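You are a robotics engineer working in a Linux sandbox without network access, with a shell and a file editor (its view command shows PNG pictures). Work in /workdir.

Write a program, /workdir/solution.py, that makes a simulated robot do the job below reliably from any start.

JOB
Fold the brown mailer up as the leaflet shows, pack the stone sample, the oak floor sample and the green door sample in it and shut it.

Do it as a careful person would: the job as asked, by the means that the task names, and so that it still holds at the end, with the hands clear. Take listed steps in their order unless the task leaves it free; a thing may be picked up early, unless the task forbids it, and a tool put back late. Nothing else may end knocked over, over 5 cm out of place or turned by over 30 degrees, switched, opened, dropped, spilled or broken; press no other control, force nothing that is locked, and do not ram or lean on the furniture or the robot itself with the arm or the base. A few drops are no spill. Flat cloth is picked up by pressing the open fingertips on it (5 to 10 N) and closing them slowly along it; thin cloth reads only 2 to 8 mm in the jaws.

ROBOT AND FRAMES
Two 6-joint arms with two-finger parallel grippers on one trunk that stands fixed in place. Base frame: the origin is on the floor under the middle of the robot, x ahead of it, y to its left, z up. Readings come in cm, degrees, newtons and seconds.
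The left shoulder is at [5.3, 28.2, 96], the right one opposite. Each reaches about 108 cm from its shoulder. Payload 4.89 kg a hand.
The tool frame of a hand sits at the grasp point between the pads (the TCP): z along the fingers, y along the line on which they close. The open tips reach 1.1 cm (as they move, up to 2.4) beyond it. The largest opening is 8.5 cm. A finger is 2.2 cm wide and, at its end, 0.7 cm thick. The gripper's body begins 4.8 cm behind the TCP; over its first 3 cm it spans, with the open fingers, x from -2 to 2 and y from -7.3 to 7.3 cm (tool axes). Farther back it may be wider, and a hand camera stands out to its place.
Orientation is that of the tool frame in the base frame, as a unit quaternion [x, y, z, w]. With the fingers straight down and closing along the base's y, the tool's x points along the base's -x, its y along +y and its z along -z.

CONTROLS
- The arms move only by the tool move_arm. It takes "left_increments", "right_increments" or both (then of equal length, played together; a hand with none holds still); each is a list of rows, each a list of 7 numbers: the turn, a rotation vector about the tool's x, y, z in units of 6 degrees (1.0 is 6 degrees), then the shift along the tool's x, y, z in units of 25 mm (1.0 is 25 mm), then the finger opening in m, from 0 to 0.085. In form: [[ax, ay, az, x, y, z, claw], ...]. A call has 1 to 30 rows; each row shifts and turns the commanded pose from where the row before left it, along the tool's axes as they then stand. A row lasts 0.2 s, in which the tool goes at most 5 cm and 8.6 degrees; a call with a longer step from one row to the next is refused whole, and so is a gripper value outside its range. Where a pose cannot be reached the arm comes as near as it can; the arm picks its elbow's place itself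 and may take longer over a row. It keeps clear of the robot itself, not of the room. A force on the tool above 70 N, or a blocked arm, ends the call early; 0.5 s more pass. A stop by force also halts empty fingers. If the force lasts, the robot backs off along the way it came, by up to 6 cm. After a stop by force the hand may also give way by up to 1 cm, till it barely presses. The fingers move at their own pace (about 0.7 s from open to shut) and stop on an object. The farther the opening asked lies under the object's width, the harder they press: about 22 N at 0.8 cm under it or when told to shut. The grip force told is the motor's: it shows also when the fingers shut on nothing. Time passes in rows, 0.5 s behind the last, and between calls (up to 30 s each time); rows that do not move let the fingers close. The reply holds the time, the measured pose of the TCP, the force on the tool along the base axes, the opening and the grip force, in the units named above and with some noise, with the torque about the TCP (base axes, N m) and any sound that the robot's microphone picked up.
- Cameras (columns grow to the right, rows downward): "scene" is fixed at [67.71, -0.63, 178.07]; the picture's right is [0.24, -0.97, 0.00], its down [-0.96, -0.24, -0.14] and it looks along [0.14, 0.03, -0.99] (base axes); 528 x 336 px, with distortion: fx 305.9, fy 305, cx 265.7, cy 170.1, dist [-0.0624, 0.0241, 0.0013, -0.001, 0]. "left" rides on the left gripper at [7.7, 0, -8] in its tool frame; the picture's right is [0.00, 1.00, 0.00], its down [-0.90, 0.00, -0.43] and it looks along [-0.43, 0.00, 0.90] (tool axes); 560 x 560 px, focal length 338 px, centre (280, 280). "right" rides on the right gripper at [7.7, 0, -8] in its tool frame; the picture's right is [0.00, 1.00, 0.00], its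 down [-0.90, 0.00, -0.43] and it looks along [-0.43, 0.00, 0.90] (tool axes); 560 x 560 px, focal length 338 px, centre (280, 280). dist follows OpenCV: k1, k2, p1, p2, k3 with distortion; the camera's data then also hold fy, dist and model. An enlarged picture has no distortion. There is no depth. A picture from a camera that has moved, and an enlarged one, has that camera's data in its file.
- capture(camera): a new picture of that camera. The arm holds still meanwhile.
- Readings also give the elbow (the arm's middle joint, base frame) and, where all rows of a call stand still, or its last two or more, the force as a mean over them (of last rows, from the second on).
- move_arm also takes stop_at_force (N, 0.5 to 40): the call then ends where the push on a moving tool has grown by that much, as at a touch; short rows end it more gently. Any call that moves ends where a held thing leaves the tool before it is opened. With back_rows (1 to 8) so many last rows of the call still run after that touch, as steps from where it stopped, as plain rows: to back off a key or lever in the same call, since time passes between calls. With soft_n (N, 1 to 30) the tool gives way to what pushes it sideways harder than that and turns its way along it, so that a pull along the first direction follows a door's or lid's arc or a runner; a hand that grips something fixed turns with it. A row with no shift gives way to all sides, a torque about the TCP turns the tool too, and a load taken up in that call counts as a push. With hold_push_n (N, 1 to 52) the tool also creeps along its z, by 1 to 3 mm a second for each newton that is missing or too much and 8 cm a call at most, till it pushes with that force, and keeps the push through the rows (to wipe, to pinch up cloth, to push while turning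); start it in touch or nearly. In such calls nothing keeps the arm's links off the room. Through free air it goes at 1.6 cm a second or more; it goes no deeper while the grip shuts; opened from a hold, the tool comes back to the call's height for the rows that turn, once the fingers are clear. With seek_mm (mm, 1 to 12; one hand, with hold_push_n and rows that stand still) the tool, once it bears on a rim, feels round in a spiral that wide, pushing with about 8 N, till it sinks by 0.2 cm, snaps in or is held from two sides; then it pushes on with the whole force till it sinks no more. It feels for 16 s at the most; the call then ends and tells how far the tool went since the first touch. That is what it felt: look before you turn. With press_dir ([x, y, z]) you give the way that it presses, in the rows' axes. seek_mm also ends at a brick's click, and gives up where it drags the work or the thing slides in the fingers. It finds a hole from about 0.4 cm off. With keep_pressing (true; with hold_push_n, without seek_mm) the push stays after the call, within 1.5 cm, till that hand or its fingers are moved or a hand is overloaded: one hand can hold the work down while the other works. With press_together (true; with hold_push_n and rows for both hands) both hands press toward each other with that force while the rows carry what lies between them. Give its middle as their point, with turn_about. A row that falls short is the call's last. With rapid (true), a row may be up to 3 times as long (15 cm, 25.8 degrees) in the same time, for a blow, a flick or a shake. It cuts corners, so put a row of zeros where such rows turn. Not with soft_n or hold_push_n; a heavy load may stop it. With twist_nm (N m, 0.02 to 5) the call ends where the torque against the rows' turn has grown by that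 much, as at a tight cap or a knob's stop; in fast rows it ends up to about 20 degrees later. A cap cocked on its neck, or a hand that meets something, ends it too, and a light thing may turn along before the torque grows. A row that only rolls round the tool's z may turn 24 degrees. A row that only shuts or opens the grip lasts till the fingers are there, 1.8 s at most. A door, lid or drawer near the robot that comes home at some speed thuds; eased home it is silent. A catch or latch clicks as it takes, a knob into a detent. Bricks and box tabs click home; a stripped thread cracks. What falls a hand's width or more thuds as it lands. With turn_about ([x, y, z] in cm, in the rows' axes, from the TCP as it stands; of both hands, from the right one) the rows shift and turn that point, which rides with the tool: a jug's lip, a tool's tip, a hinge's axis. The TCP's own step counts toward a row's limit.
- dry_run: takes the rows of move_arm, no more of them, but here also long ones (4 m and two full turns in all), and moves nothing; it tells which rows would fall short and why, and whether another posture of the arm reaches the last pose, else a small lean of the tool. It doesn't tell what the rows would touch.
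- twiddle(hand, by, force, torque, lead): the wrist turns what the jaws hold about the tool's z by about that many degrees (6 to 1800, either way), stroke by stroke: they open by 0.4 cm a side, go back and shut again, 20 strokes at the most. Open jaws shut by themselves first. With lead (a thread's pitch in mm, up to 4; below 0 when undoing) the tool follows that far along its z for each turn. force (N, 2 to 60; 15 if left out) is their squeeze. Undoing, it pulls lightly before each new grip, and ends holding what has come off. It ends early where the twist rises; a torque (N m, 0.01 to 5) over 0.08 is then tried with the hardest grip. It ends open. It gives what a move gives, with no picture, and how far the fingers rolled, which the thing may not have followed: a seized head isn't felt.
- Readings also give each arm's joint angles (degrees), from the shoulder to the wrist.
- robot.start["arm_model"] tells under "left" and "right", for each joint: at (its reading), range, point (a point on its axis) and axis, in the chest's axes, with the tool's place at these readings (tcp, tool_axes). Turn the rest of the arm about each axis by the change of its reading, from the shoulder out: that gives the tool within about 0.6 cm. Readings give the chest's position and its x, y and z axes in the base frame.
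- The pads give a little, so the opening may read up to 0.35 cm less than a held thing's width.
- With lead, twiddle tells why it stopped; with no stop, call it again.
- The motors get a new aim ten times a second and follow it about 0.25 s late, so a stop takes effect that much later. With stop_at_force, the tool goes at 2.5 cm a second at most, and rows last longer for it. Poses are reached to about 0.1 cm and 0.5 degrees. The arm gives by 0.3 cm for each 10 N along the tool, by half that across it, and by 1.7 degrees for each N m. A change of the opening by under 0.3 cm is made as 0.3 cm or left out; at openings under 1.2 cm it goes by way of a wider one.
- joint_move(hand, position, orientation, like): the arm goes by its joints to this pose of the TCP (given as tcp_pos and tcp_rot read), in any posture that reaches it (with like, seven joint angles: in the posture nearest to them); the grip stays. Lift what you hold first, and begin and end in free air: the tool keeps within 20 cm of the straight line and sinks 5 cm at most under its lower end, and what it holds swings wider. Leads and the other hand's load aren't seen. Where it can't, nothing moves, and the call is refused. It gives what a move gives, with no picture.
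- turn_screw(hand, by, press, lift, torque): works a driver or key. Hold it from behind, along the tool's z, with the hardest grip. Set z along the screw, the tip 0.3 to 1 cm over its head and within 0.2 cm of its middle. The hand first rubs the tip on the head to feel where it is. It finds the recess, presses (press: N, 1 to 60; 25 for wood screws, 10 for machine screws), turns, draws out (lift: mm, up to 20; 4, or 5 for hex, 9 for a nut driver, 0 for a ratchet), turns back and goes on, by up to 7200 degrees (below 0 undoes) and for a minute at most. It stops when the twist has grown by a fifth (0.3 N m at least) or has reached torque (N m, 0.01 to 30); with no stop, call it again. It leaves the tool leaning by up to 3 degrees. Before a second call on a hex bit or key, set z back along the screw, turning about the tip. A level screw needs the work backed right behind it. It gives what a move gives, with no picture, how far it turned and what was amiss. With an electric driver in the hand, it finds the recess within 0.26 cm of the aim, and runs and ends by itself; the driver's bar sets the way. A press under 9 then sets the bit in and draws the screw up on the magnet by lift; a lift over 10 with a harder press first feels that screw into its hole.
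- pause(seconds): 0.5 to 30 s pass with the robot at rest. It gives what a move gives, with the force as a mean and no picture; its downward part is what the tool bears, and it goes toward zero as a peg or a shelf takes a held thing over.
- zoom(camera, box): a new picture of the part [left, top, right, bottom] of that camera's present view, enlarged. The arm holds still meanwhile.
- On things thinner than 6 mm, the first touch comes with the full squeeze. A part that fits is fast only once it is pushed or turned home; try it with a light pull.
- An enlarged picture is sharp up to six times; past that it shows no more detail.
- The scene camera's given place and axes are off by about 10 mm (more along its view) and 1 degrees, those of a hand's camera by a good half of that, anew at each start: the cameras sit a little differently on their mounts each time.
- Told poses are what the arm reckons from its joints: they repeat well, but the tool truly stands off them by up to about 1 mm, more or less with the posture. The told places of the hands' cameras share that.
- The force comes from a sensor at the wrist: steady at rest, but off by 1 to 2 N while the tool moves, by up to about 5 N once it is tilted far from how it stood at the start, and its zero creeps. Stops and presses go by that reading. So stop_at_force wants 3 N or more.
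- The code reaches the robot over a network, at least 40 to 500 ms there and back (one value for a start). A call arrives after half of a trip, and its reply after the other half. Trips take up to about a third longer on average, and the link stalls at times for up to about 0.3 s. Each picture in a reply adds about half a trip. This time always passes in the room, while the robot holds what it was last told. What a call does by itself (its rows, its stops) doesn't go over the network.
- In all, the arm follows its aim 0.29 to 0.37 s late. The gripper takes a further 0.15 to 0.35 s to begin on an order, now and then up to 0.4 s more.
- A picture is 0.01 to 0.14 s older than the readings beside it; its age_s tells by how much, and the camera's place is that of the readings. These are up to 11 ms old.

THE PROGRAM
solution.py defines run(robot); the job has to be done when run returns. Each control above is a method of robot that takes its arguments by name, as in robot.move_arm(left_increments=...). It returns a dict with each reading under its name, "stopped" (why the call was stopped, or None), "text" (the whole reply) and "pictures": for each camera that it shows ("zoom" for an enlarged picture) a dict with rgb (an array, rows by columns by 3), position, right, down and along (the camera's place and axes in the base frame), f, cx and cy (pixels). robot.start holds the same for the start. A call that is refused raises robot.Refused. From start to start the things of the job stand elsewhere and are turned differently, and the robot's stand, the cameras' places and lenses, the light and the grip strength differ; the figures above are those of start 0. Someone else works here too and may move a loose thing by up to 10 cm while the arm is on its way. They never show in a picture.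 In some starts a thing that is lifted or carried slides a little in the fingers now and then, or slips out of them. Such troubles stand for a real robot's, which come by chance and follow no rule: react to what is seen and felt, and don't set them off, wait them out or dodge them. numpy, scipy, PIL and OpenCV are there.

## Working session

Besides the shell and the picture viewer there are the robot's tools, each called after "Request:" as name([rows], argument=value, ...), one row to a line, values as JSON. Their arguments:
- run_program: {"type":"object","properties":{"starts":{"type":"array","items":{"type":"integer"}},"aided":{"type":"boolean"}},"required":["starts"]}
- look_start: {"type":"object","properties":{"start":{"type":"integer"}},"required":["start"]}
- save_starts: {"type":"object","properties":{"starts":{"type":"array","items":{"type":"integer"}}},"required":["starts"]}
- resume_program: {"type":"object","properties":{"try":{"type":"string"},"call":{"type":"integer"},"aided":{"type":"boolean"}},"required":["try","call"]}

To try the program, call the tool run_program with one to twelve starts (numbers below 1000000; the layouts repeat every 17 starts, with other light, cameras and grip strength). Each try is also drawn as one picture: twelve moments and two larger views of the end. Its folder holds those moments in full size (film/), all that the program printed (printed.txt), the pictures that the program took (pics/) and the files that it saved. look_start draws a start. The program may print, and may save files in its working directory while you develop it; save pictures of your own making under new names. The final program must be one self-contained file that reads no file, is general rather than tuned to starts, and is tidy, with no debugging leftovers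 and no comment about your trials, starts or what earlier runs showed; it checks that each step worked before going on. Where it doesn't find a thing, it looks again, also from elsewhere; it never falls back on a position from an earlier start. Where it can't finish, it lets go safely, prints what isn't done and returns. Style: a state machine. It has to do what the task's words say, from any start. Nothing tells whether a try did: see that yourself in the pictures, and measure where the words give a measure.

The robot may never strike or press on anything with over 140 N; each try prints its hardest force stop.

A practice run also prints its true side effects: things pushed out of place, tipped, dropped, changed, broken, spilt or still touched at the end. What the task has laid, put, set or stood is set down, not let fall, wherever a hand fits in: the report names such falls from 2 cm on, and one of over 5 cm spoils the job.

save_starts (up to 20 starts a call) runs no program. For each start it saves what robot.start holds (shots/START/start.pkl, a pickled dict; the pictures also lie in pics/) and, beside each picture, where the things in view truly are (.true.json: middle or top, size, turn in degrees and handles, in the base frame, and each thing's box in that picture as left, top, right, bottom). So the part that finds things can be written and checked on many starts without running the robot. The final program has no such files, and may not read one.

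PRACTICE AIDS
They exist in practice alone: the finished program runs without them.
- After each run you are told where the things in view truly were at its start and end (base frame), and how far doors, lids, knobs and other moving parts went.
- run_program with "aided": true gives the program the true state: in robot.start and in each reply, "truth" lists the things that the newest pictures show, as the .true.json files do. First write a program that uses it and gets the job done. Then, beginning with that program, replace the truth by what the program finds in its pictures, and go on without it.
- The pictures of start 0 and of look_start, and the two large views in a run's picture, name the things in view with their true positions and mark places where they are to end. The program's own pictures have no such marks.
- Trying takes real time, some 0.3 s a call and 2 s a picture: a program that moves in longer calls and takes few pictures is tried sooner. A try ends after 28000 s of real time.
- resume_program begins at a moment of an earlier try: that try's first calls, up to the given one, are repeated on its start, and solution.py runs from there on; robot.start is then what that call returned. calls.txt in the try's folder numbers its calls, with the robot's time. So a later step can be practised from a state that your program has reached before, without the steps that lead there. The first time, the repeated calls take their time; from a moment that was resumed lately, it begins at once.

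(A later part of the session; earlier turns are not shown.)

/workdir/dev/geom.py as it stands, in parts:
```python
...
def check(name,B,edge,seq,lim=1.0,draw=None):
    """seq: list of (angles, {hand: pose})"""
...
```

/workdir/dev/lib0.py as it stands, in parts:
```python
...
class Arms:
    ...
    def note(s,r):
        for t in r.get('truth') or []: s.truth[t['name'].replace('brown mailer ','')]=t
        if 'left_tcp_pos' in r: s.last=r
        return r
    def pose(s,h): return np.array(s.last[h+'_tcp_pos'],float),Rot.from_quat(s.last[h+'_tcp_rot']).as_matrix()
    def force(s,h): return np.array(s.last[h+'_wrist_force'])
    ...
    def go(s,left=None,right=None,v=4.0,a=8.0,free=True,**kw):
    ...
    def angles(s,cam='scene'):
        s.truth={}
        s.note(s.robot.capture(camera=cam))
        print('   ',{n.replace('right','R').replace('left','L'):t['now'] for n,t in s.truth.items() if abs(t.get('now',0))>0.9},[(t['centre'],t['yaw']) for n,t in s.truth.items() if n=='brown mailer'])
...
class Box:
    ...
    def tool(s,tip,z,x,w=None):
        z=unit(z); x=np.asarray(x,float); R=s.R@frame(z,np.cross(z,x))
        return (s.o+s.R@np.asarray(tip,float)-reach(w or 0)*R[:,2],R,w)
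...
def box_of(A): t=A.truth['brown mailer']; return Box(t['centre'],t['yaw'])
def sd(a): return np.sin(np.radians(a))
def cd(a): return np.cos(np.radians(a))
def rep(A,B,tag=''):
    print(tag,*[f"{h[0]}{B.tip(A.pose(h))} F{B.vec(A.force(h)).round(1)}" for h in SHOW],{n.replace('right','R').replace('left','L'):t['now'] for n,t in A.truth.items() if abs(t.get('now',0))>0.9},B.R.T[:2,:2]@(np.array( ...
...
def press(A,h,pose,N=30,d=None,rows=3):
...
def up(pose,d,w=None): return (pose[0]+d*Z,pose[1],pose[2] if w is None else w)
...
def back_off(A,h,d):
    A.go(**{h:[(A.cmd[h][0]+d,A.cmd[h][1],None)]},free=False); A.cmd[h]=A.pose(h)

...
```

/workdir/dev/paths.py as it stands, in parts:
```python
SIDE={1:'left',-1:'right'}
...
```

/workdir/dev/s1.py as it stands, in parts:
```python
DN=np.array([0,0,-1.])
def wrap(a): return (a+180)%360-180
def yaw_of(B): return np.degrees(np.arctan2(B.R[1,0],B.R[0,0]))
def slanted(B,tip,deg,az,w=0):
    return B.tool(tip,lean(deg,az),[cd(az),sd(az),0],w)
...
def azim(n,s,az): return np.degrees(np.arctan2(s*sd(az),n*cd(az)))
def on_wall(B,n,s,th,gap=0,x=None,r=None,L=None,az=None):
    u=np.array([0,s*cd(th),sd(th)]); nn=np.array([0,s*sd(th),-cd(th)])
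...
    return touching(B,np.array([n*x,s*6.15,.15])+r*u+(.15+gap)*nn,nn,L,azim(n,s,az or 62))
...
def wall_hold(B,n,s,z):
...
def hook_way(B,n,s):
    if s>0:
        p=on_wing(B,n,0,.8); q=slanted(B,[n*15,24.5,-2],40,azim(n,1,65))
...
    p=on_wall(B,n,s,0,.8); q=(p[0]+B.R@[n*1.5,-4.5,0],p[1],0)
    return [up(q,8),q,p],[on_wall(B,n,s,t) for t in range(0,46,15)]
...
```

```bash
cd /workdir; ls dev; cat dev/lib0.py
```

```text
e1.py
e2.py
e3.py
e4.py
geom.py
lib0.py
mk.sh
paths.py
s1.py
tile.py
import numpy as np, json, time
from scipy.spatial.transform import Rotation as Rot
np.set_printoptions(precision=2, suppress=True, linewidth=200)
H=('left','right')
def unit(v):
    v=np.asarray(v,float); return v/np.linalg.norm(v)
def frame(z,y):
    z=unit(z); y=np.asarray(y,float); y=unit(y-z*(y@z)); return np.column_stack([np.cross(y,z),y,z])
def rot(axis,deg): return Rot.from_rotvec(unit(axis)*np.radians(deg)).as_matrix()
class Arms:
    def __init__(s,robot):
        s.robot=robot; s.last=robot.start; s.truth={}
        s.cmd={h:s.pose(h) for h in H}; s.w={h:min(8.5,s.last[h+'_gripper_width']) for h in H}
        s.note(robot.start)
    def note(s,r):
        for t in r.get('truth') or []: s.truth[t['name'].replace('brown mailer ','')]=t
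        if 'left_tcp_pos' in r: s.last=r
        return r
    def pose(s,h): return np.array(s.last[h+'_tcp_pos'],float),Rot.from_quat(s.last[h+'_tcp_rot']).as_matrix()
    def force(s,h): return np.array(s.last[h+'_wrist_force'])
    def rows(s,a,b):
        (p,R,_),(q,Q,w)=a,b
        return list(np.degrees(Rot.from_matrix(R.T@Q).as_rotvec())/6)+list(R.T@(q-p)/2.5)+[w/100]
    def go(s,left=None,right=None,v=4.0,a=8.0,free=True,**kw):
        W={h:w for h,w in zip(H,(left,right)) if w}
        for h in W:
            if free and np.linalg.norm(s.force(h))<3.5: s.cmd[h]=s.pose(h)
        n=len(list(W.values())[0]); path={h:[(*s.cmd[h],s.w[h])] for h in W}
        for i in range(n):
            k=1
            for h in W:
                p,R,_=path[h][-1]; q,Q,w=W[h][i]
                k=max(k,int(np.ceil(np.linalg.norm(q-p)/v-1e-6)),int(np.ceil(np.degrees(Rot.from_matrix(R.T@Q).magnitude())/a-1e-6)))
            for h in W:
                p,R,w0=path[h][-1]; q,Q,w=W[h][i]; w=w0 if w is None else w
                rv=Rot.from_matrix(R.T@Q).as_rotvec()
                for j in range(1,k+1): path[h].append((p+(q-p)*j/k,R@Rot.from_rotvec(rv*j/k).as_matrix(),w))
        N=len(path[list(W)[0]])-1
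        for i in range(0,N,30):
            args={h+'_increments':[[float(x) for x in s.rows(path[h][j],path[h][j+1])] for j in range(i,min(N,i+30))] for h in W}
            r=s.note(s.robot.move_arm(**args,**kw))
            for h in W:
                p,R,w=path[h][min(N,i+30)]; s.cmd[h]=(p,R); s.w[h]=w
            if r['stopped']:
                print('STOP',r['stopped'][:70])
                for h in W: s.cmd[h]=s.pose(h)
                break
            for h in W:
                e=np.linalg.norm(s.pose(h)[0]-s.cmd[h][0])
                if e>(1.5 if free else 3.5)+np.linalg.norm(s.force(h))/20 and 'hold_push_n' not in kw: short(s,r)
        return r
    def show(s,tag=''):
        print(tag,'t%.0f'%s.last['clock'],*[f"{h[0]} p{s.pose(h)[0]} e{s.pose(h)[0]-s.cmd[h][0]} F{s.force(h)} w{s.last[h+'_gripper_width']}" for h in H])
    def angles(s,cam='scene'):
        s.truth={}
        s.note(s.robot.capture(camera=cam))
        print('   ',{n.replace('right','R').replace('left','L'):t['now'] for n,t in s.truth.items() if abs(t.get('now',0))>0.9},[(t['centre'],t['yaw']) for n,t in s.truth.items() if n=='brown mailer'])
TIP=2.3; SHOW=['right']
Z=np.array([0,0,1.])
def reach(w): return np.sqrt(5.75**2-(w/2-.57)**2)-3.41
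class Box:
    def __init__(s,c,yaw):
        s.o=np.array([c[0],c[1],74.0]); s.R=rot(Z,yaw)
    def tool(s,tip,z,x,w=None):
        z=unit(z); x=np.asarray(x,float); R=s.R@frame(z,np.cross(z,x))
        return (s.o+s.R@np.asarray(tip,float)-reach(w or 0)*R[:,2],R,w)
    def tip(s,pose,w=0): return s.R.T@(pose[0]+reach(w)*pose[1][:,2]-s.o)
    def vec(s,v): return s.R.T@v
def box_of(A): t=A.truth['brown mailer']; return Box(t['centre'],t['yaw'])
def sd(a): return np.sin(np.radians(a))
def cd(a): return np.cos(np.radians(a))
def rep(A,B,tag=''):
    print(tag,*[f"{h[0]}{B.tip(A.pose(h))} F{B.vec(A.force(h)).round(1)}" for h in SHOW],{n.replace('right','R').replace('left','L'):t['now'] for n,t in A.truth.items() if abs(t.get('now',0))>0.9},B.R.T[:2,:2]@(np.array(A.truth['brown mailer']['centre'][:2])-B.o[:2]))
def rodr(a,t):
    K=np.array([[0,-a[2],a[1]],[a[2],0,-a[0]],[-a[1],a[0],0]]); return np.eye(3)+np.sin(t)*K+(1-np.cos(t))*K@K
class Chain:
    J=[0,1,3,4,5,6]
    def __init__(s,start,h):
        m=start['arm_model'][h]; c=np.array(start['chest position'])
        s.q0=np.array(m['at'])[s.J]; s.lim=np.array(m['range'])[s.J]
        s.pt=np.array(m['point'])[s.J]+c; s.ax=np.array([unit(a) for a in np.array(m['axis'])[s.J]])
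        s.p0=np.array(m['tcp'])+c; s.R0=Rot.from_matrix(np.array(m['tool_axes']).T).as_matrix()
    def fk(s,q):
        R=np.eye(3); t=np.zeros(3); P=[]; Ax=[]
        for i in range(6):
            P.append(R@s.pt[i]+t); Ax.append(R@s.ax[i])
            Q=rodr(s.ax[i],np.radians(q[i]-s.q0[i])); t=R@(s.pt[i]-Q@s.pt[i])+t; R=R@Q
        return R@s.p0+t,R@s.R0,np.array(P),np.array(Ax)
    def ik(s,p,R,q,n=40):
        q=np.array(q,float)
        for _ in range(n):
            pp,RR,P,Ax=s.fk(q)
            e=np.r_[p-pp,20*Rot.from_matrix(R@RR.T).as_rotvec()]
            if np.abs(e).max()<.01: break
            Jm=np.vstack([np.cross(Ax,pp-P).T,20*Ax.T])
            d=np.degrees(np.linalg.solve(Jm.T@Jm+.5*np.eye(6),Jm.T@e))
            q=np.clip(q+d*min(1,20/np.abs(d).max()),s.lim[:,0],s.lim[:,1])
        return q,np.abs(e).max()

def press(A,h,pose,N=30,d=None,rows=3):
    pose=(*A.cmd[h],None); A.go(**{h:[pose]*rows},free=False,hold_push_n=N,keep_pressing=True,press_dir=(pose[1].T@(-Z if d is None else d)).tolist())
def up(pose,d,w=None): return (pose[0]+d*Z,pose[1],pose[2] if w is None else w)
def here(A,h,w=None): return (*A.pose(h),w)

def back_off(A,h,d):
    A.go(**{h:[(A.cmd[h][0]+d,A.cmd[h][1],None)]},free=False); A.cmd[h]=A.pose(h)

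def short(A,r):
    A.show('SHORT'); print({k:v for k,v in r.items() if 'joint' in k or not any(t in k for t in ('left_','right_','chest','truth','text','pictures','clock'))}); raise SystemExit
```

```bash
cd /workdir; cat dev/s1.py; cat dev/e4.py; cat dev/paths.py; cat dev/mk.sh
```

```text
DN=np.array([0,0,-1.])
def wrap(a): return (a+180)%360-180
def yaw_of(B): return np.degrees(np.arctan2(B.R[1,0],B.R[0,0]))
def slanted(B,tip,deg,az,w=0):
    return B.tool(tip,lean(deg,az),[cd(az),sd(az),0],w)
def slide_to(A,goal,yaw,N=18):
    W=Box([0,0],0)
    for _ in range(6):
        B=box_of(A); c=B.o+B.R@[0,6,0]; turn=wrap(yaw-yaw_of(B)); d=np.r_[goal,74]-c
        print('slide',d,turn)
        if abs(turn)<4 and abs(d[0])<.5 and abs(d[1])<2: return
        turn=np.clip(turn*1.25+2*np.sign(turn),-60,60); d=d*1.05
        def P(t,s,z): 
            a=90+turn*(t-.5); p=c+d*t+s*11*np.array([cd(a),sd(a),0])
            return W.tool([p[0],p[1],z],DN,rot(Z,turn*t)@rot(Z,-turn/2)@[-1,0,0],0)
        A.go(left=[P(0,1,6),P(0,1,.7)],right=[P(0,-1,6),P(0,-1,.7)])
        A.go(left=[P(0,1,.7)]*3,right=[P(0,-1,.7)]*3,hold_push_n=N,keep_pressing=True)
        ts=np.linspace(0,1,7)[1:]
        A.go(left=[P(t,1,.7) for t in ts],right=[P(t,-1,.7) for t in ts],v=1.2,free=False,hold_push_n=N)
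        A.go(left=[P(1,1,7)],right=[P(1,-1,7)],free=False)

def touching(B,c,normal,deg,az,cam=None):
    z=lean(deg,az); x=np.array([cd(deg)*cd(az),cd(deg)*sd(az),-sd(deg)]) if cam is None else unit(cam-z*(cam@z)); y=np.cross(z,x)
    k=lambda a:np.clip(a@normal/.15,-1,1)
    return B.tool(np.asarray(c)+1.1*k(x)*x+.75*k(y)*y,z,x,0)
def azim(n,s,az): return np.degrees(np.arctan2(s*sd(az),n*cd(az)))
def on_wall(B,n,s,th,gap=0,x=None,r=None,L=None,az=None):
    u=np.array([0,s*cd(th),sd(th)]); nn=np.array([0,s*sd(th),-cd(th)])
    x=x or np.interp(th,[60,110],[7.9,2.5 if s>0 else 5.5]); L=L or np.interp(th,[50,100,136],[68,55,42]); r=r or np.interp(th,[90,130],[4.5,5.2])
    return touching(B,np.array([n*x,s*6.15,.15])+r*u+(.15+gap)*nn,nn,L,azim(n,s,az or 62))
def on_wing(B,n,th,gap=0): return on_wall(B,n,1,th,gap,11.7,13.3,60,55)
def wall_hold(B,n,s,z):
    return slanted(B,[n*1,-4.5,z+.65],36,-90) if s>0 else slanted(B,[-n*2.5,3.2,z+.4],22,-90)
def hook_way(B,n,s):
    if s>0:
        p=on_wing(B,n,0,.8); q=slanted(B,[n*15,24.5,-2],40,azim(n,1,65))
        return [up(q,7),q,p],[on_wing(B,n,t) for t in range(0,91,15)]
    p=on_wall(B,n,s,0,.8); q=(p[0]+B.R@[n*1.5,-4.5,0],p[1],0)
    return [up(q,8),q,p],[on_wall(B,n,s,t) for t in range(0,46,15)]
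def wall(A,n,s):
    B=box_of(A); hp,hh=SIDE[-n*s],SIDE[n*s]
    under,lift=hook_way(B,n,s)
    A.go(**{hh:[wall_hold(B,n,s,12),wall_hold(B,n,s,.7)],hp:[up(under[0],1),under[0]]})
    press(A,hh,None,35)
    A.go(**{hp:under[1:]},v=3); rep(A,B,'under')
    A.go(**{hp:lift},v=2); rep(A,B,'lift')
    if s>0:
        A.note(A.robot.pause(seconds=1.5))
        A.go(**{hp:[on_wing(B,n,60),on_wing(B,n,30,1)]},v=3); rep(A,B,'off')
        A.go(**{hp:[on_wall(B,n,s,40,1,r=9),on_wall(B,n,s,45)]},v=2); rep(A,B,'again')
    for ths in ((60,75,90),(105,120,132)):
        A.go(**{hp:[on_wall(B,n,s,t) for t in ths]},v=1.5); rep(A,B,ths[-1])
    for k in range(3):
        press(A,hp,None,20,-B.R@[0,s*sd(138),-cd(138)],8); rep(A,B,'set')
    A.angles()
    A.go(**{hp:[on_wall(B,n,s,t,g) for t,g in ((120,0),(90,0),(70,3))]},v=2,free=False); rep(A,B,'off')
    back_off(A,hh,9*Z)
    A.go(**{hp:[slanted(B,[n*5,s*20,10],25,azim(n,s,75))]})
def run(robot):
    global SHOW; SHOW=['left','right']
    A=Arms(robot); A.angles('scene'); edge=57
    wall(A,1,1); A.angles()
    wall(A,1,-1); A.angles()
SIDE={1:'left',-1:'right'}
def lean(deg,az):
    """Tool direction for a tool whose wrist leans by deg toward the azimuth az."""
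    return np.array([-sd(deg)*cd(az),-sd(deg)*sd(az),-cd(deg)])
def mirror(s,tip,z,x,w=0):
    m=np.array([s,1,1.]); return np.asarray(tip)*m,np.asarray(z)*m,np.asarray(x)*m,w
def back_path(th):
    pitch=np.interp(th,[40,90,140],[5,25,42])
    z=np.array([0,-cd(pitch),-sd(pitch)]); x=np.array([0,sd(pitch),-cd(pitch)])
    u=np.array([0,cd(th),sd(th)]); n=np.array([0,sd(th),-cd(th)])
    c=np.array([4,6.15,.15])+5.2*u+.15*n
    k=np.clip((n@x)/.15,-1,1)
    return c+1.1*k*x,z,x,0
def front_path(th,x0):
    u=np.array([0,-cd(th),sd(th)]); n=np.array([0,-sd(th),-cd(th)])
    if th<=90: return [x0,-6.15-1.25-6.25*cd(th),np.interp(th,[30,60,90],[.8,2.5,4.2])],[0,0,-1],[0,-1,0],0
    return np.array([x0,-7.25,.15])+4.6*u+.15*n,[0,0,-1],[0,-1,0],0
def back_ear_path(ph,wall=85):
    u=np.array([cd(ph),-sd(ph),0]); n=np.array([sd(ph),cd(ph),0])
    az=np.interp(ph,[0,60,120,170],[35,10,-35,-70]); L=np.interp(ph,[0,60,170],[35,25,20])
    z=lean(L,az); x=np.array([cd(az),sd(az),0])
    R=frame(z,np.cross(z,x))
    c=np.array([9.5,6.15+1.8*cd(wall),1.8])+4.2*u+n*(.15+1.1*abs(R[:,0]@n)+.75*abs(R[:,1]@n))
    return c,z,x,0
def front_ear_path(ph,w,wall=82):
    d=np.array([-sd(ph/2),cd(ph/2),0]); r=min(4.2,w/2*np.tan(np.radians(min(ph,170)/2))) if w>3 else 4.2
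    return np.array([9.5,-6.15-3.5*cd(wall),3])+d*(r-1.4),[0,0,-1],d*-1,w
#!/bin/bash
cd /workdir/dev; cat "$@" > ../solution.py; python3 -m py_compile ../solution.py
```

```bash
cd /workdir; ls runs/ | tail -5; ls runs/024_start14 runs/024_start14/film; cat dev/geom.py; cat dev/e3.py; ls start0/pics; cat dev/tile.py
```

```text
020_start14
021_start14
022_start14
023_start14
024_start14
runs/024_start14:
calls.txt
film
film.png
pics
printed.txt
solution.py

runs/024_start14/film:
00_23s.png
01_23s.png
02_23s.png
03_23s.png
04_29s.png
05_34s.png
06_34s.png
07_41s.png
08_46s.png
09_51s.png
10_51s.png
11_56s.png
import cv2,pickle
def _mir(p): return [(-x,y) for x,y in p]
PAN={}
def _add(n,parent,pt,ax,poly): PAN[n]=(parent,np.array([*pt,.15]),np.array([*ax,0.]),np.array(poly,float))
_add('base',None,(0,0),(1,0),[(-9.8,-6.15),(9.8,-6.15),(9.8,6.15),(-9.8,6.15)])
_add('front','base',(0,-6.15),(-1,0),[(-9.5,-6.15),(9.5,-6.15),(9.5,-12.4),(-9.5,-12.4)])
_add('back','base',(0,6.15),(1,0),[(-9.5,6.15),(9.5,6.15),(9.5,12.46),(-9.5,12.46)])
_add('lid','back',(0,12.46),(1,0),[(-8.72,12.46),(8.72,12.46),(8.72,24.43),(-8.72,24.43)])
_add('tuck','lid',(0,24.43),(1,0),[(-8.2,24.43),(8.2,24.43),(8.2,28.3),(7.6,29.6),(6.4,30.1),(-6.4,30.1),(-7.6,29.6),(-8.2,28.3)])
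for s in (1,-1):
    m=(lambda p:p) if s>0 else _mir
    ear=[(9.5,6.35),(14.7,6.35),(15.1,6.75),(15.1,10.6),(13.1,11.9),(9.5,12.2)]
    _add(f'bear{s}','back',(9.5*s,0),(0,-s),m(ear))
    _add(f'fear{s}','front',(9.5*s,0),(0,-s),m([(x,-y) for x,y in ear]))
    _add(f'outer{s}','base',(9.82*s,0),(0,-s),m([(9.82,-6.2),(16.13,-6.2),(16.13,6.2),(9.82,6.2)]))
    _add(f'top{s}',f'outer{s}',(16.13*s,0),(0,-s),m([(16.13,-6.2),(16.8,-6.2),(16.8,6.2),(16.13,6.2)]))
    _add(f'inner{s}',f'top{s}',(16.8*s,0),(0,-s),m([(16.8,-5.85),(22.8,-5.55),(22.8,5.55),(16.8,5.85)]))
    _add(f'wing{s}','lid',(8.72*s,0),(0,-s),m([(8.72,12.7),(10,12.95),(11.3,13.85),(12.7,15.45),(13.97,17.95),(13.97,21.75),(8.72,23.55)]))
def panel_frames(ang):
    T={}
    for n,(par,pt,ax,poly) in PAN.items():
        R,t=T[par] if par else (np.eye(3),np.zeros(3))
        Q=rodr(ax,np.radians(ang.get(n,0))); T[n]=(R@Q,R@(pt-Q@pt)+t)
    return T
def _box(x,y,z,d=.45):
    g=[np.linspace(a,b,max(2,int((b-a)/d)+2)) for a,b in (x,y,z)]
    P=np.stack(np.meshgrid(*g),-1).reshape(-1,3)
    return P[(np.isin(P[:,0],x))|(np.isin(P[:,1],y))|(np.isin(P[:,2],z))]
def _link(a,b,r,hx):
    a=np.array(a);b=np.array(b);n=int(np.linalg.norm(b-a)/.5)+2
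    return np.array([[x,*(a+(b-a)*t+r*np.array([np.cos(u),np.sin(u)]))] for t in np.linspace(0,1,n) for u in np.arange(8)*np.pi/4 for x in (-hx,0,hx)])
def _cyl(a,b,r):
    a=np.array(a,float);b=np.array(b,float);z=unit(b-a);R=frame(z,[1,.3,.1] if abs(z[0])<.8 else [0,1,0])
    return np.array([a+(b-a)*t+R@[r*np.cos(u),r*np.sin(u),0] for t in np.linspace(0,1,int(np.linalg.norm(b-a)/1.2)+2) for u in np.arange(18)*np.pi/9])
_G={}
def gripper(w):
    w=round(w*5)/5
    if w not in _G:
        y=w/2+.75; z=6.09+np.sqrt(5.75**2-(y-1.32)**2); q=np.arcsin((3.7)/5.75)-np.arcsin((y-1.32)/5.75)
        dr=(3.06+3.15*np.cos(q)+.41*np.sin(q),5.49+3.15*np.sin(q)-.41*np.cos(q))
        pad=_box((-1.1,1.1),(w/2,w/2+.75),(z+.7,z+4.45))
        lk=np.vstack([_link((y+.2,z+1.2),(y+1.8,z-.65),.55,1.35),_link((y+1.8,z-.65),dr,.55,1.35),_link(dr,(3.06,5.49),.55,1.35),_link((1.32,6.09),(y,z),.55,1.95)])
        body=np.vstack([_box((-2,2),(-3.7,3.7),(4.2,7.6),.8),_cyl([0,0,-14],[0,0,4.2],3.8),_box((-5.3,-3),(-1.5,1.5),(2.2,5.8),.8)])
        cam=np.vstack([_box((6.2,9.7),(-1.6,1.6),(2.6,5.9),.8),_cyl([3.7,0,2],[7,0,4],.5)])
        o=np.array([0,0,13.95]); f=np.array([1,-1,1])
        _G[w]={'pad':np.vstack([pad,pad*f])-o,'link':np.vstack([lk,lk*f])-o,'body':body-o,'cam':cam-o}
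    return _G[w]
def arm_points(C,pose,q):
    p,R,w=pose; d={k:v@R.T+p for k,v in gripper(w).items()}
    _,_,P,Ax=C.fk(q); wc=p-24.2*R[:,2]; u=unit(P[4]-wc); v=unit(P[3]-P[4])
    d['wrist']=np.vstack([_cyl(wc-4.5*u,P[4]+5*u,4.3),_cyl(P[4],P[3]+5*v,4.5),_cyl(P[2],P[3],4.5)])
    return d
def poly_dist(P,poly):
    a=poly;b=np.roll(poly,-1,0);e=b-a
    t=np.clip(((P[:,None,:2]-a)*e).sum(-1)/(e*e).sum(-1),0,1)
    d=np.linalg.norm(P[:,None,:2]-a-t[...,None]*e,axis=-1).min(1)
    cr=e[:,0]*(P[:,None,1]-a[:,1])-e[:,1]*(P[:,None,0]-a[:,0])
    d[(cr>=0).all(1)|(cr<=0).all(1)]=0
    return np.hypot(d,P[:,2]-.15)-.15
from scipy.spatial import cKDTree
_st=pickle.load(open('/workdir/shots/0/start.pkl','rb')); CH={h:Chain(_st,h) for h in H}
def best_q(C,p,R):
    out=[]
    for j6 in (-120,0,120):
        q=C.q0.copy(); q[5]=j6; q,e=C.ik(p,R,q,80); out.append((e>.05,abs(q[5]),e,q))
    o=min(out,key=lambda o:o[:3]); return o[3],o[2]
def check(name,B,edge,seq,lim=1.0,draw=None):
    """seq: list of (angles, {hand: pose})"""
    worst={};qs={};Q={h:[] for h in H};ims=[]
    def put(k,d,i):
        if d<lim and d<worst.get(k,(9,))[0]: worst[k]=(round(float(d),2),i)
    for i,(ang,poses) in enumerate(seq):
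        T=panel_frames(ang);pts={}
        for h,pose in poses.items():
            qs[h],e=CH[h].ik(*pose[:2],qs[h],60) if h in qs else best_q(CH[h],*pose[:2])
            Q[h].append(qs[h])
            if e>.05: put(h+' UNREACH',-e,i)
            P=CH[h].fk(qs[h])[2]; put(h+' BODY',min(max(P[4][0]-27,84-P[4][2]),155-qs[h][2]),i)
            pts[h]={k:(v-B.o)@B.R for k,v in arm_points(CH[h],pose,qs[h]).items()}
            for k,P in pts[h].items():
                Wd=P@B.R.T+B.o; dt=np.hypot(np.maximum(edge-Wd[:,0],0),np.maximum(np.maximum(P[:,2],-4-P[:,2]),0))+np.where(Wd[:,0]>edge,np.minimum(P[:,2],0),0)
                if k!='pad': put(f'{h[0]}.{k}-table',dt.min(),i)
                for n,(R,t) in T.items():
                    L=(P-t)@R; m=np.abs(L[:,2])<lim+.4
                    if m.any(): put(f'{h[0]}.{k}-{n}',poly_dist(L[m],PAN[n][3]).min(),i)
        if len(pts)==2:
            for k,P in pts['left'].items():
                tr=cKDTree(P)
                for k2,P2 in pts['right'].items(): put(f'L.{k}-R.{k2}',tr.query(P2)[0].min()-1,i)
        if draw and i in draw:
            row=[]
            for u,v in (([1,0,0],[0,1,0]),([1,0,0],[0,0,1]),([0,1,0],[0,0,1])):
                im=np.full((300,420,3),255,np.uint8); f=lambda P:np.c_[210+8*P@u,(170 if v[1] else 260)-8*P@v].astype(int)
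                for h in pts:
                    for P in pts[h].values():
                        a=f(P);a=a[(a>=0).all(1)&(a<[420,300]).all(1)];im[a[:,1],a[:,0]]=(200,0,0) if h=='left' else (0,140,0)
                for n,(R,t) in T.items(): cv2.polylines(im,[f(np.c_[PAN[n][3],np.full(len(PAN[n][3]),.15)]@R.T+t)],True,(0,0,200))
                row.append(im)
            ims.append(np.hstack(row))
    print(name,worst)
    for h in H:
        if Q[h]: a=np.array(Q[h]); print('    ',h,'elbow>=%.0f J4 %.0f..%.0f J5 %.0f..%.0f J6 %.0f..%.0f'%(a[:,2].min(),a[:,3].min(),a[:,3].max(),a[:,4].min(),a[:,4].max(),a[:,5].min(),a[:,5].max()))
    if ims: cv2.imwrite('/tmp/a.png',np.vstack(ims))
def run(robot):
    t0=time.time()
    A=Arms(robot); B=box_of(A); dn=[0,0,-1]
    R=lambda x,y,z:B.tool([x,y,z],dn,[0,-1,0],0)
    rep(A,B); print(time.time()-t0)
    for T in (10,30):
        A.go(right=[R(-3,-11,3.5),R(-3,-7.3,3.5)]+[R(-3,-6.15-1.1-4*cd(a)-.15*sd(a),.15+4*sd(a)-.15*cd(a)) for a in range(90,141,10)],v=2); rep(A,B)
        robot.pause(seconds=T); A.note(robot.pause(seconds=.5)); rep(A,B,T)
        A.go(right=[R(-3,-9,7),R(-3,-12,7)]); rep(A,B,' back'); print(time.time()-t0)
    A.note(robot.pause(seconds=10)); rep(A,B,' 10 s later')
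    B=box_of(A); th=A.truth['front wall']['now']
    Hh=np.array([9.5,-6.15-3.5*cd(th),0])
    def P(phi,w,z=3.0):
        d=np.array([-sd(phi/2),cd(phi/2),0]); c=Hh+d*(min(4.2,w/2*np.tan(np.radians(min(phi,170)/2)) if w>3 else 4.2)-1.4)
        return B.tool(c+[0,0,z],dn,-d,w)
    p=P(0,6); q=(p[0]-B.R[:,1]*1.5,p[1],6)
    A.go(right=[(q[0]+5*Z,q[1],6),q,q,q,p]); rep(A,B)
    A.go(right=[P(a,6) for a in range(20,111,15)]); rep(A,B)
    for phi,w in ((130,4),(150,2.5),(170,1.3),(180,.7)):
        A.go(right=[P(phi,w)]*2); rep(A,B,w); 
    print(A.last['right_gripper_width'],A.last['right_finger_force']); robot.capture(camera='right')
    A.go(right=[P(150,4),P(120,7),P(90,8),P(90,8),P(90,8,9)]); rep(A,B)
    A.note(robot.pause(seconds=5)); rep(A,B);robot.capture(camera='right'); print(time.time()-t0)
000_left.json
000_left.png
000_right.json
000_right.png
000_scene.json
000_scene.png
import sys,cv2,numpy as np
cols=int(sys.argv[1]);W=int(sys.argv[2]);ims=[]
for f in sys.argv[3:]:
    im=cv2.imread(f);im=cv2.resize(im,(W,int(im.shape[0]*W/im.shape[1])),interpolation=cv2.INTER_AREA)
    cv2.putText(im,f.split('/')[-1][:-4],(3,14),0,0.5,(0,255,255),1);ims.append(im)
rows=[]
for r in range(0,len(ims),cols):
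    row=ims[r:r+cols];h=max(i.shape[0] for i in row)
    row=[np.pad(i,((0,h-i.shape[0]),(0,0),(0,0))) for i in row]+[np.zeros((h,W,3),np.uint8)]*(cols-len(row))
    rows.append(np.hstack(row))
cv2.imwrite('/tmp/a.png',np.vstack(rows))
```

View /workdir/start0/pics/000_scene.png

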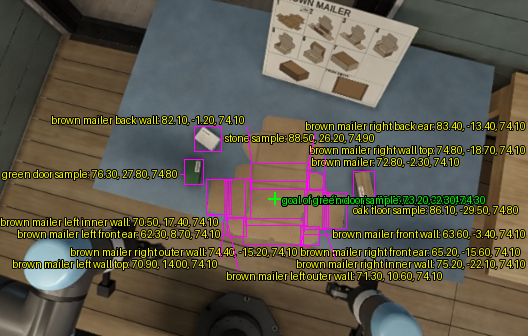

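```bash
cd /workdir/dev; python3 - <<'E'
s=open('lib0.py').read()
s=s.replace("""            if r['stopped']:
                print('STOP',r['stopped'][:70])
                for h in W: s.cmd[h]=s.pose(h)
                break
""","""            if r['stopped'] or 'hold_push_n' in kw:
                for h in W: s.cmd[h]=s.aim(h)
            if r['stopped']:
                print('STOP',r['stopped'][:70]); break
""")
s=s.replace("""    def rows(s,a,b):""","""    def aim(s,h):
        p,R=s.pose(h); return p-R@([.015,.015,.03]*(R.T@s.force(h))),R
    def rows(s,a,b):""")
open('lib0.py','w').write(s)
s=open('s1.py').read()
i=s.index('def hook_way')
s=s[:i]+'''def hook_way(B,n,s):
    if s>0:
        p=on_wing(B,n,0,.8); q=slanted(B,[n*15,24.5,-2],40,azim(n,1,65))
        return [up(q,7),q,p],[on_wing(B,n,t) for t in range(0,136,15)]
    p=on_wall(B,n,s,0,.8); q=(p[0]+B.R@[n*1.5,-4.5,0],p[1],0)
    return [up(q,8),q,p],[on_wall(B,n,s,t) for t in range(0,46,15)]
def wall(A,n,s):
    B=box_of(A); hp,hh=SIDE[-n*s],SIDE[n*s]
    under,lift=hook_way(B,n,s)
    A.go(**{hh:[wall_hold(B,n,s,12),wall_hold(B,n,s,.7)],hp:[up(under[0],1),under[0]]})
    press(A,hh,None,35)
    A.go(**{hp:under[1:]},v=3); rep(A,B,'under')
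    A.go(**{hp:lift},v=2); rep(A,B,'lift')
    if s>0:
        A.note(A.robot.pause(seconds=1.5))
        A.go(**{hp:[on_wing(B,n,t) for t in (110,85,60)]+[on_wing(B,n,42)]},v=3); rep(A,B,'off')
        A.go(**{hp:[on_wall(B,n,s,45,r=9,L=62),on_wall(B,n,s,55)]},v=2); rep(A,B,'again')
    for ths in ((60,75,90),(105,120,132)):
        A.go(**{hp:[on_wall(B,n,s,t) for t in ths]},v=1.5); rep(A,B,ths[-1])
    for k in range(2):
        press(A,hp,None,SET,-B.R@[0,s*sd(138),-cd(138)],8); rep(A,B,'set')
    A.go(**{hp:[on_wall(B,n,s,t,g) for t,g in ((120,0),(90,0),(80,3))]},v=2,free=False); rep(A,B,'off')
    A.go(**{hp:[slanted(B,[n*5,s*21,10],25,azim(n,s,75))]})
    back_off(A,hh,9*Z)
SET=25
'''
open('s1.py','w').write(s)
E
cat > s2.py <<'E'
def handle(B,s,z=2.6,w=0):
    """hand on the side s of the box pinching the front wall"""
    p=B.tool([s*5,-6.15,z],DN,[s,0,0],0); return (p[0],p[1],w)
def carry(A,n,goal):
    B=box_of(A); h=SIDE[n]; s=-n; o=SIDE[-n]
    A.go(**{o:[Box([0,0],0).tool([58,-n*34,25],DN,[-1,0,0],0)]})
    A.go(**{h:[handle(B,s,14,5),handle(B,s,2.6,5)]})
    A.go(**{h:[handle(B,s)]}); A.note(A.robot.pause(seconds=.5)); rep(A,B,'grip'); print(A.last[h+'_gripper_width'],A.last[h+'_finger_force'])
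    turn=wrap(-90-yaw_of(B))
    A.go(**{h:[handle(Box(B.o[:2]+(np.array(goal)-B.o[:2])*t,yaw_of(B)+turn*t),s,2.6+.3*(t<1)) for t in np.linspace(0,1,10)]},v=2,a=6)
    B=Box(goal,-90); rep(A,B,'F'); A.angles(); return B
E
cat > e4.py <<'E'
def run(robot):
    global SHOW; SHOW=['left','right']
    A=Arms(robot); A.angles('scene'); edge=57
    wall(A,1,1); A.angles()
    wall(A,1,-1); A.angles()
    carry(A,1,[70,0])
E
./mk.sh lib0.py paths.py s1.py s2.py e4.py
cat > /tmp/c2.py <<'E'
import os; os.chdir('/workdir/dev')
for f in ('lib0.py','paths.py','geom.py','s1.py','s2.py'): exec(open(f).read())
B=Box([62.2,0],180); n=1
def interp(ps,k=4):
    out=[]
    for a,b in zip(ps,ps[1:]):
        rv=Rot.from_matrix(a[1].T@b[1]).as_rotvec()
        out+=[(a[0]+(b[0]-a[0])*t,a[1]@Rot.from_rotvec(rv*t).as_matrix(),b[2]) for t in np.arange(k)/k]
    return out+[ps[-1]]
check('lift',B,57,[({'back':t},{'right':on_wing(B,n,t),'left':wall_hold(B,n,1,0)}) for t in range(0,136,15)])
for rest in (55,70):
  check('again',B,57,[({'back':rest,'wing1':10},{'right':p}) for p in interp([on_wing(B,n,42),on_wall(B,n,1,45,r=9,L=62),on_wall(B,n,1,55)])])
check('front',B,57,[({'back':80,'front':t},{'left':on_wall(B,n,-1,t),'right':wall_hold(B,n,-1,0)}) for t in range(0,150,12)])
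check('carry',B,57,[({'back':80,'front':90},{'left':handle(B,-1)})])
E
python3 /tmp/c2.py
```

```text
lift {'r.pad-wing1': (-0.15, 1), 'r.link-wing1': (-0.04, 3), 'l.pad-base': (-0.04, 0), 'l.pad-front': (0.4, 9), 'l.body-lid': (0.04, 9), 'l.body-tuck': (-0.12, 9)}
     left elbow>=108 J4 155..155 J5 54..54 J6 -79..-79
     right elbow>=131 J4 222..232 J5 33..61 J6 -61..-19
again {'r.pad-back': (0.0, 8), 'r.pad-lid': (0.67, 7), 'r.pad-wing1': (0.9, 7), 'r.link-back': (0.92, 8), 'r.link-wing1': (0.96, 8)}
     right elbow>=132 J4 216..233 J5 33..36 J6 -53..-41
again {}
     right elbow>=132 J4 216..233 J5 33..36 J6 -53..-41
front {'l.pad-front': (-0.15, 1), 'l.pad-fear1': (0.0, 0), 'l.link-front': (0.48, 2), 'l.link-fear1': (0.47, 0), 'r.pad-base': (-0.15, 0), 'r.wrist-tuck': (-0.03, 0), 'r.cam-front': (0.71, 6), 'r.link-front': (0.6, 12), 'L.pad-R.link': (0.94, 12), 'L.link-R.link': (0.79, 12)}
     left elbow>=122 J4 191..238 J5 30..60 J6 -44..-39
     right elbow>=74 J4 113..113 J5 109..109 J6 121..121
carry {'l.pad-front': (-0.15, 0), 'l.link-front': (0.25, 0)}
     left elbow>=85 J4 128..128 J5 90..90 J6 -161..-161
```

Request:
resume_program(try="018_start14", call=12, aided=true)

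```text
start 14: the program ran to its end; ended at 93 s after 34 calls; force stops 0; side effects: none; picture: runs/025_start14/film.png
truly, at the start (base frame, cm): brown mailer middle [88.9, 8.2, 74.1], turned 101.0 degrees; stone sample middle [67.0, 38.3, 74.9], turned 35.0 degrees; brown mailer inside top [88.5, 8.1, 74.3], turned 101.0 degrees; oak floor sample middle [72.9, -37.1, 74.8], turned 125.0 degrees; green door sample middle [77.8, 42.3, 74.8], turned 27.0 degrees; brown mailer left lid wing middle [72.9, -6.3, 74.1], turned to 0.0 degrees (shut 90.0, open 0.0); brown mailer tuck flap middle [62.2, 2.8, 74.1], turned to -0.0 degrees (shut 90.0, open 0.0); brown mailer lid middle [70.8, 4.5, 74.1], turned to -0.0 degrees (shut 90.0, open 0.0); brown mailer right lid wing middle [68.6, 15.3, 74.1], turned to 0.0 degrees (shut 90.0, open 0.0); brown mailer left back ear middle [82.3, -5.7, 74.1], turned to 0.0 degrees (shut 90.0, open 0.0); brown mailer right back ear middle [77.5, 18.3, 74.1], turned to 0.0 degrees (shut 90.0, open 0.0); brown mailer right inner wall middle [85.0, 27.7, 74.1], turned to 0.0 degrees (shut 90.0, open 0.0); brown mailer right wall top middle [85.7, 24.3, 74.1], turned to 0.0 degrees (shut 90.0, open 0.0); brown mailer right outer wall middle [86.3, 20.9, 74.1], turned to 0.0 degrees (shut 90.0, open 0.0); brown mailer back wall middle [79.8, 6.3, 74.1], turned to -0.0 degrees (shut 90.0, open 0.0); brown mailer left inner wall middle [92.8, -11.4, 74.1], turned to 0.0 degrees (shut 90.0, open 0.0)
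truly, at the end (base frame, cm): brown mailer middle [68.1, -6.8, 74.2], turned -175.0 degrees; stone sample middle [67.0, 38.3, 74.9], turned 35.0 degrees; brown mailer inside top [68.2, -7.2, 74.3], turned -175.0 degrees; oak floor sample middle [72.9, -37.1, 74.8], turned 125.0 degrees; green door sample middle [77.8, 42.3, 74.8], turned 27.0 degrees; brown mailer front wall middle [67.4, 2.5, 74.2], turned to 0.0 degrees (shut 90.0, open 0.0); brown mailer tuck flap middle [67.5, 0.7, 82.7], turned to -24.4 degrees (shut 90.0, open 0.0); brown mailer right front ear middle [55.2, 1.4, 74.4], turned to 4.2 degrees (shut 90.0, open 0.0); brown mailer lid middle [68.2, -7.7, 80.9], turned to 92.8 degrees (shut 90.0, open 0.0); brown mailer right lid wing middle [57.2, -8.5, 80.9], turned to -1.1 degrees (shut 90.0, open 0.0); brown mailer right outer wall middle [55.2, -7.8, 74.1], turned to -0.0 degrees (shut 90.0, open 0.0); brown mailer left front ear middle [79.6, 3.4, 74.2], turned to 0.2 degrees (shut 90.0, open 0.0); brown mailer right wall top middle [51.7, -8.1, 74.2], turned to 3.1 degrees (shut 90.0, open 0.0); brown mailer back wall middle [68.7, -13.3, 77.3], turned to 82.8 degrees (shut 90.0, open 0.0); brown mailer left lid wing middle [79.2, -6.7, 80.9], turned to -1.1 degrees (shut 90.0, open 0.0); brown mailer left outer wall middle [81.1, -5.7, 74.2], turned to 0.0 degrees (shut 90.0, open 0.0)
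truly, parts that move: brown mailer left lid wing turns from 90 (shut) to 0 (open) degrees: 0 at the start, -14.3 to 0.1 on the way, -1.1 at the end; brown mailer tuck flap turns from 90 (shut) to 0 (open) degrees: -0 at the start, -48.7 to -0 on the way, -24.4 at the end; brown mailer lid turns from 90 (shut) to 0 (open) degrees: -0 at the start, -16.3 to 141.7 on the way, 92.8 at the end; brown mailer right lid wing turns from 90 (shut) to 0 (open) degrees: 0 at the start, -14.3 to 8.7 on the way, -1.1 at the end; brown mailer left back ear turns from 90 (shut) to 0 (open) degrees: 0 at the start, 0 to 0.1 on the way, 0.1 at the end; brown mailer right back ear turns from 90 (shut) to 0 (open) degrees: 0 at the start, -25.1 to 0.1 on the way, -5 at the end; brown mailer right inner wall turns from 90 (shut) to 0 (open) degrees: 0 at the start, 0 to 4.1 on the way, 1.1 at the end; brown mailer right wall top turns from 90 (shut) to 0 (open) degrees: 0 at the start, 0 to 14.2 on the way, 3.1 at the end
 34.4] {'back wall': 50.4, 'lid': 139.6, 'R lid wing': -9.2, 'tuck flap': -43.3, 'R outer wall': 1.6, 'L lid wing': -9.2} [-7.78 -6.32]
90 l[ 6.11 -7.19  3.75] F[-3.  -1.1 -3.1] r[-2.72  3.07  2.24] F[-0.5  3.8 32.7] {'back wall': 50.4, 'lid': 139.7, 'R lid wing': -9.7, 'tuck flap': -43.7, 'R outer wall': 1.6, 'L lid wing': -9.7} [-7.78 -6.32]
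132 l[ 5.29 -4.49  4.  ] F[ 20.1 -44.9 -10.9] r[-3.7   4.3   2.18] F[-16.1  49.   35.8] {'front wall': -1.4, 'back wall': 55.0, 'lid': 139.6, 'R lid wing': -9.7, 'R front ear': 15.8, 'tuck flap': -48.7, 'R outer wall': 2.4, 'L lid wing': -9.7, 'R inner wall': 4.1, 'R wall top': 14.2} [-8.34 -5.24]
set l[ 5.33 -4.43  3.94] F[ 20.  -45.5  -8.8] r[-3.68  4.34  2.15] F[-15.   50.4  36.1] {'front wall': -1.7, 'back wall': 55.0, 'lid': 139.7, 'R lid wing': -9.8, 'R front ear': 16.1, 'tuck flap': -48.5, 'R outer wall': 2.4, 'L lid wing': -9.8, 'R inner wall': 4.1, 'R wall top': 14.1} [-8.34 -5.14]
set l[ 5.33 -4.39  3.94] F[ 19.4 -46.1  -7.9] r[-3.67  4.35  2.15] F[-14.9  50.7  36. ] {'front wall': -1.9, 'back wall': 55.0, 'lid': 139.8, 'R lid wing': -10.1, 'R front ear': 16.3, 'tuck flap': -48.5, 'R outer wall': 2.4, 'L lid wing': -10.1, 'R inner wall': 4.1, 'R wall top': 13.9} [-8.34 -5.14]
off l[  6.47 -10.45   3.28] F[-3.3 -0.8 -2.9] r[-3.04  3.16  2.18] F[-5.9 10.2 34.1] {'front wall': -1.5, 'back wall': 50.3, 'lid': 141.5, 'R lid wing': -13.1, 'R front ear': 4.5, 'tuck flap': -45.3, 'R outer wall': 2.2, 'L lid wing': -13.1, 'R inner wall': 1.3, 'R wall top': 3.2} [-8.17 -6.44]
    {'R lid wing': -1.1, 'lid': 78.3, 'R front ear': 4.5, 'back wall': 58.1, 'tuck flap': -25.3, 'R back ear': -5.0, 'front wall': -1.5, 'R outer wall': 1.1, 'L lid wing': -1.1, 'R wall top': 3.2, 'R inner wall': 1.3} [([70.6, 8.4, 75.1], 179.0)]
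grip l[-4.95 -6.11  2.54] F[-0.1 -0.2 -0.1] r[11.89 42.55 25.04] F[-0.3 -0.   0.2] {'R lid wing': -1.1, 'lid': 98.7, 'R front ear': 4.2, 'back wall': 83.5, 'tuck flap': -24.4, 'R back ear': -5.0, 'L lid wing': -1.1, 'R wall top': 3.1, 'R inner wall': 1.1} [0.27 7.41]
0.0 31.9
F l[-4.92 -6.    2.72] F[-0.2  0.4  0. ] r[ 33.94 -12.04  25.04] F[-0.1  0.3  0.1] {'R lid wing': -1.1, 'lid': 93.4, 'R front ear': 4.2, 'back wall': 82.8, 'tuck flap': -24.4, 'R back ear': -5.0, 'L lid wing': -1.1, 'R wall top': 3.1, 'R inner wall': 1.1} [ 6.8 -1.9]
    {'tuck flap': -24.4, 'R front ear': 4.2, 'lid': 92.9, 'R lid wing': -1.1, 'R wall top': 3.1, 'back wall': 82.8, 'L lid wing': -1.1} [([68.1, -6.8, 74.2], -175.0)]
```

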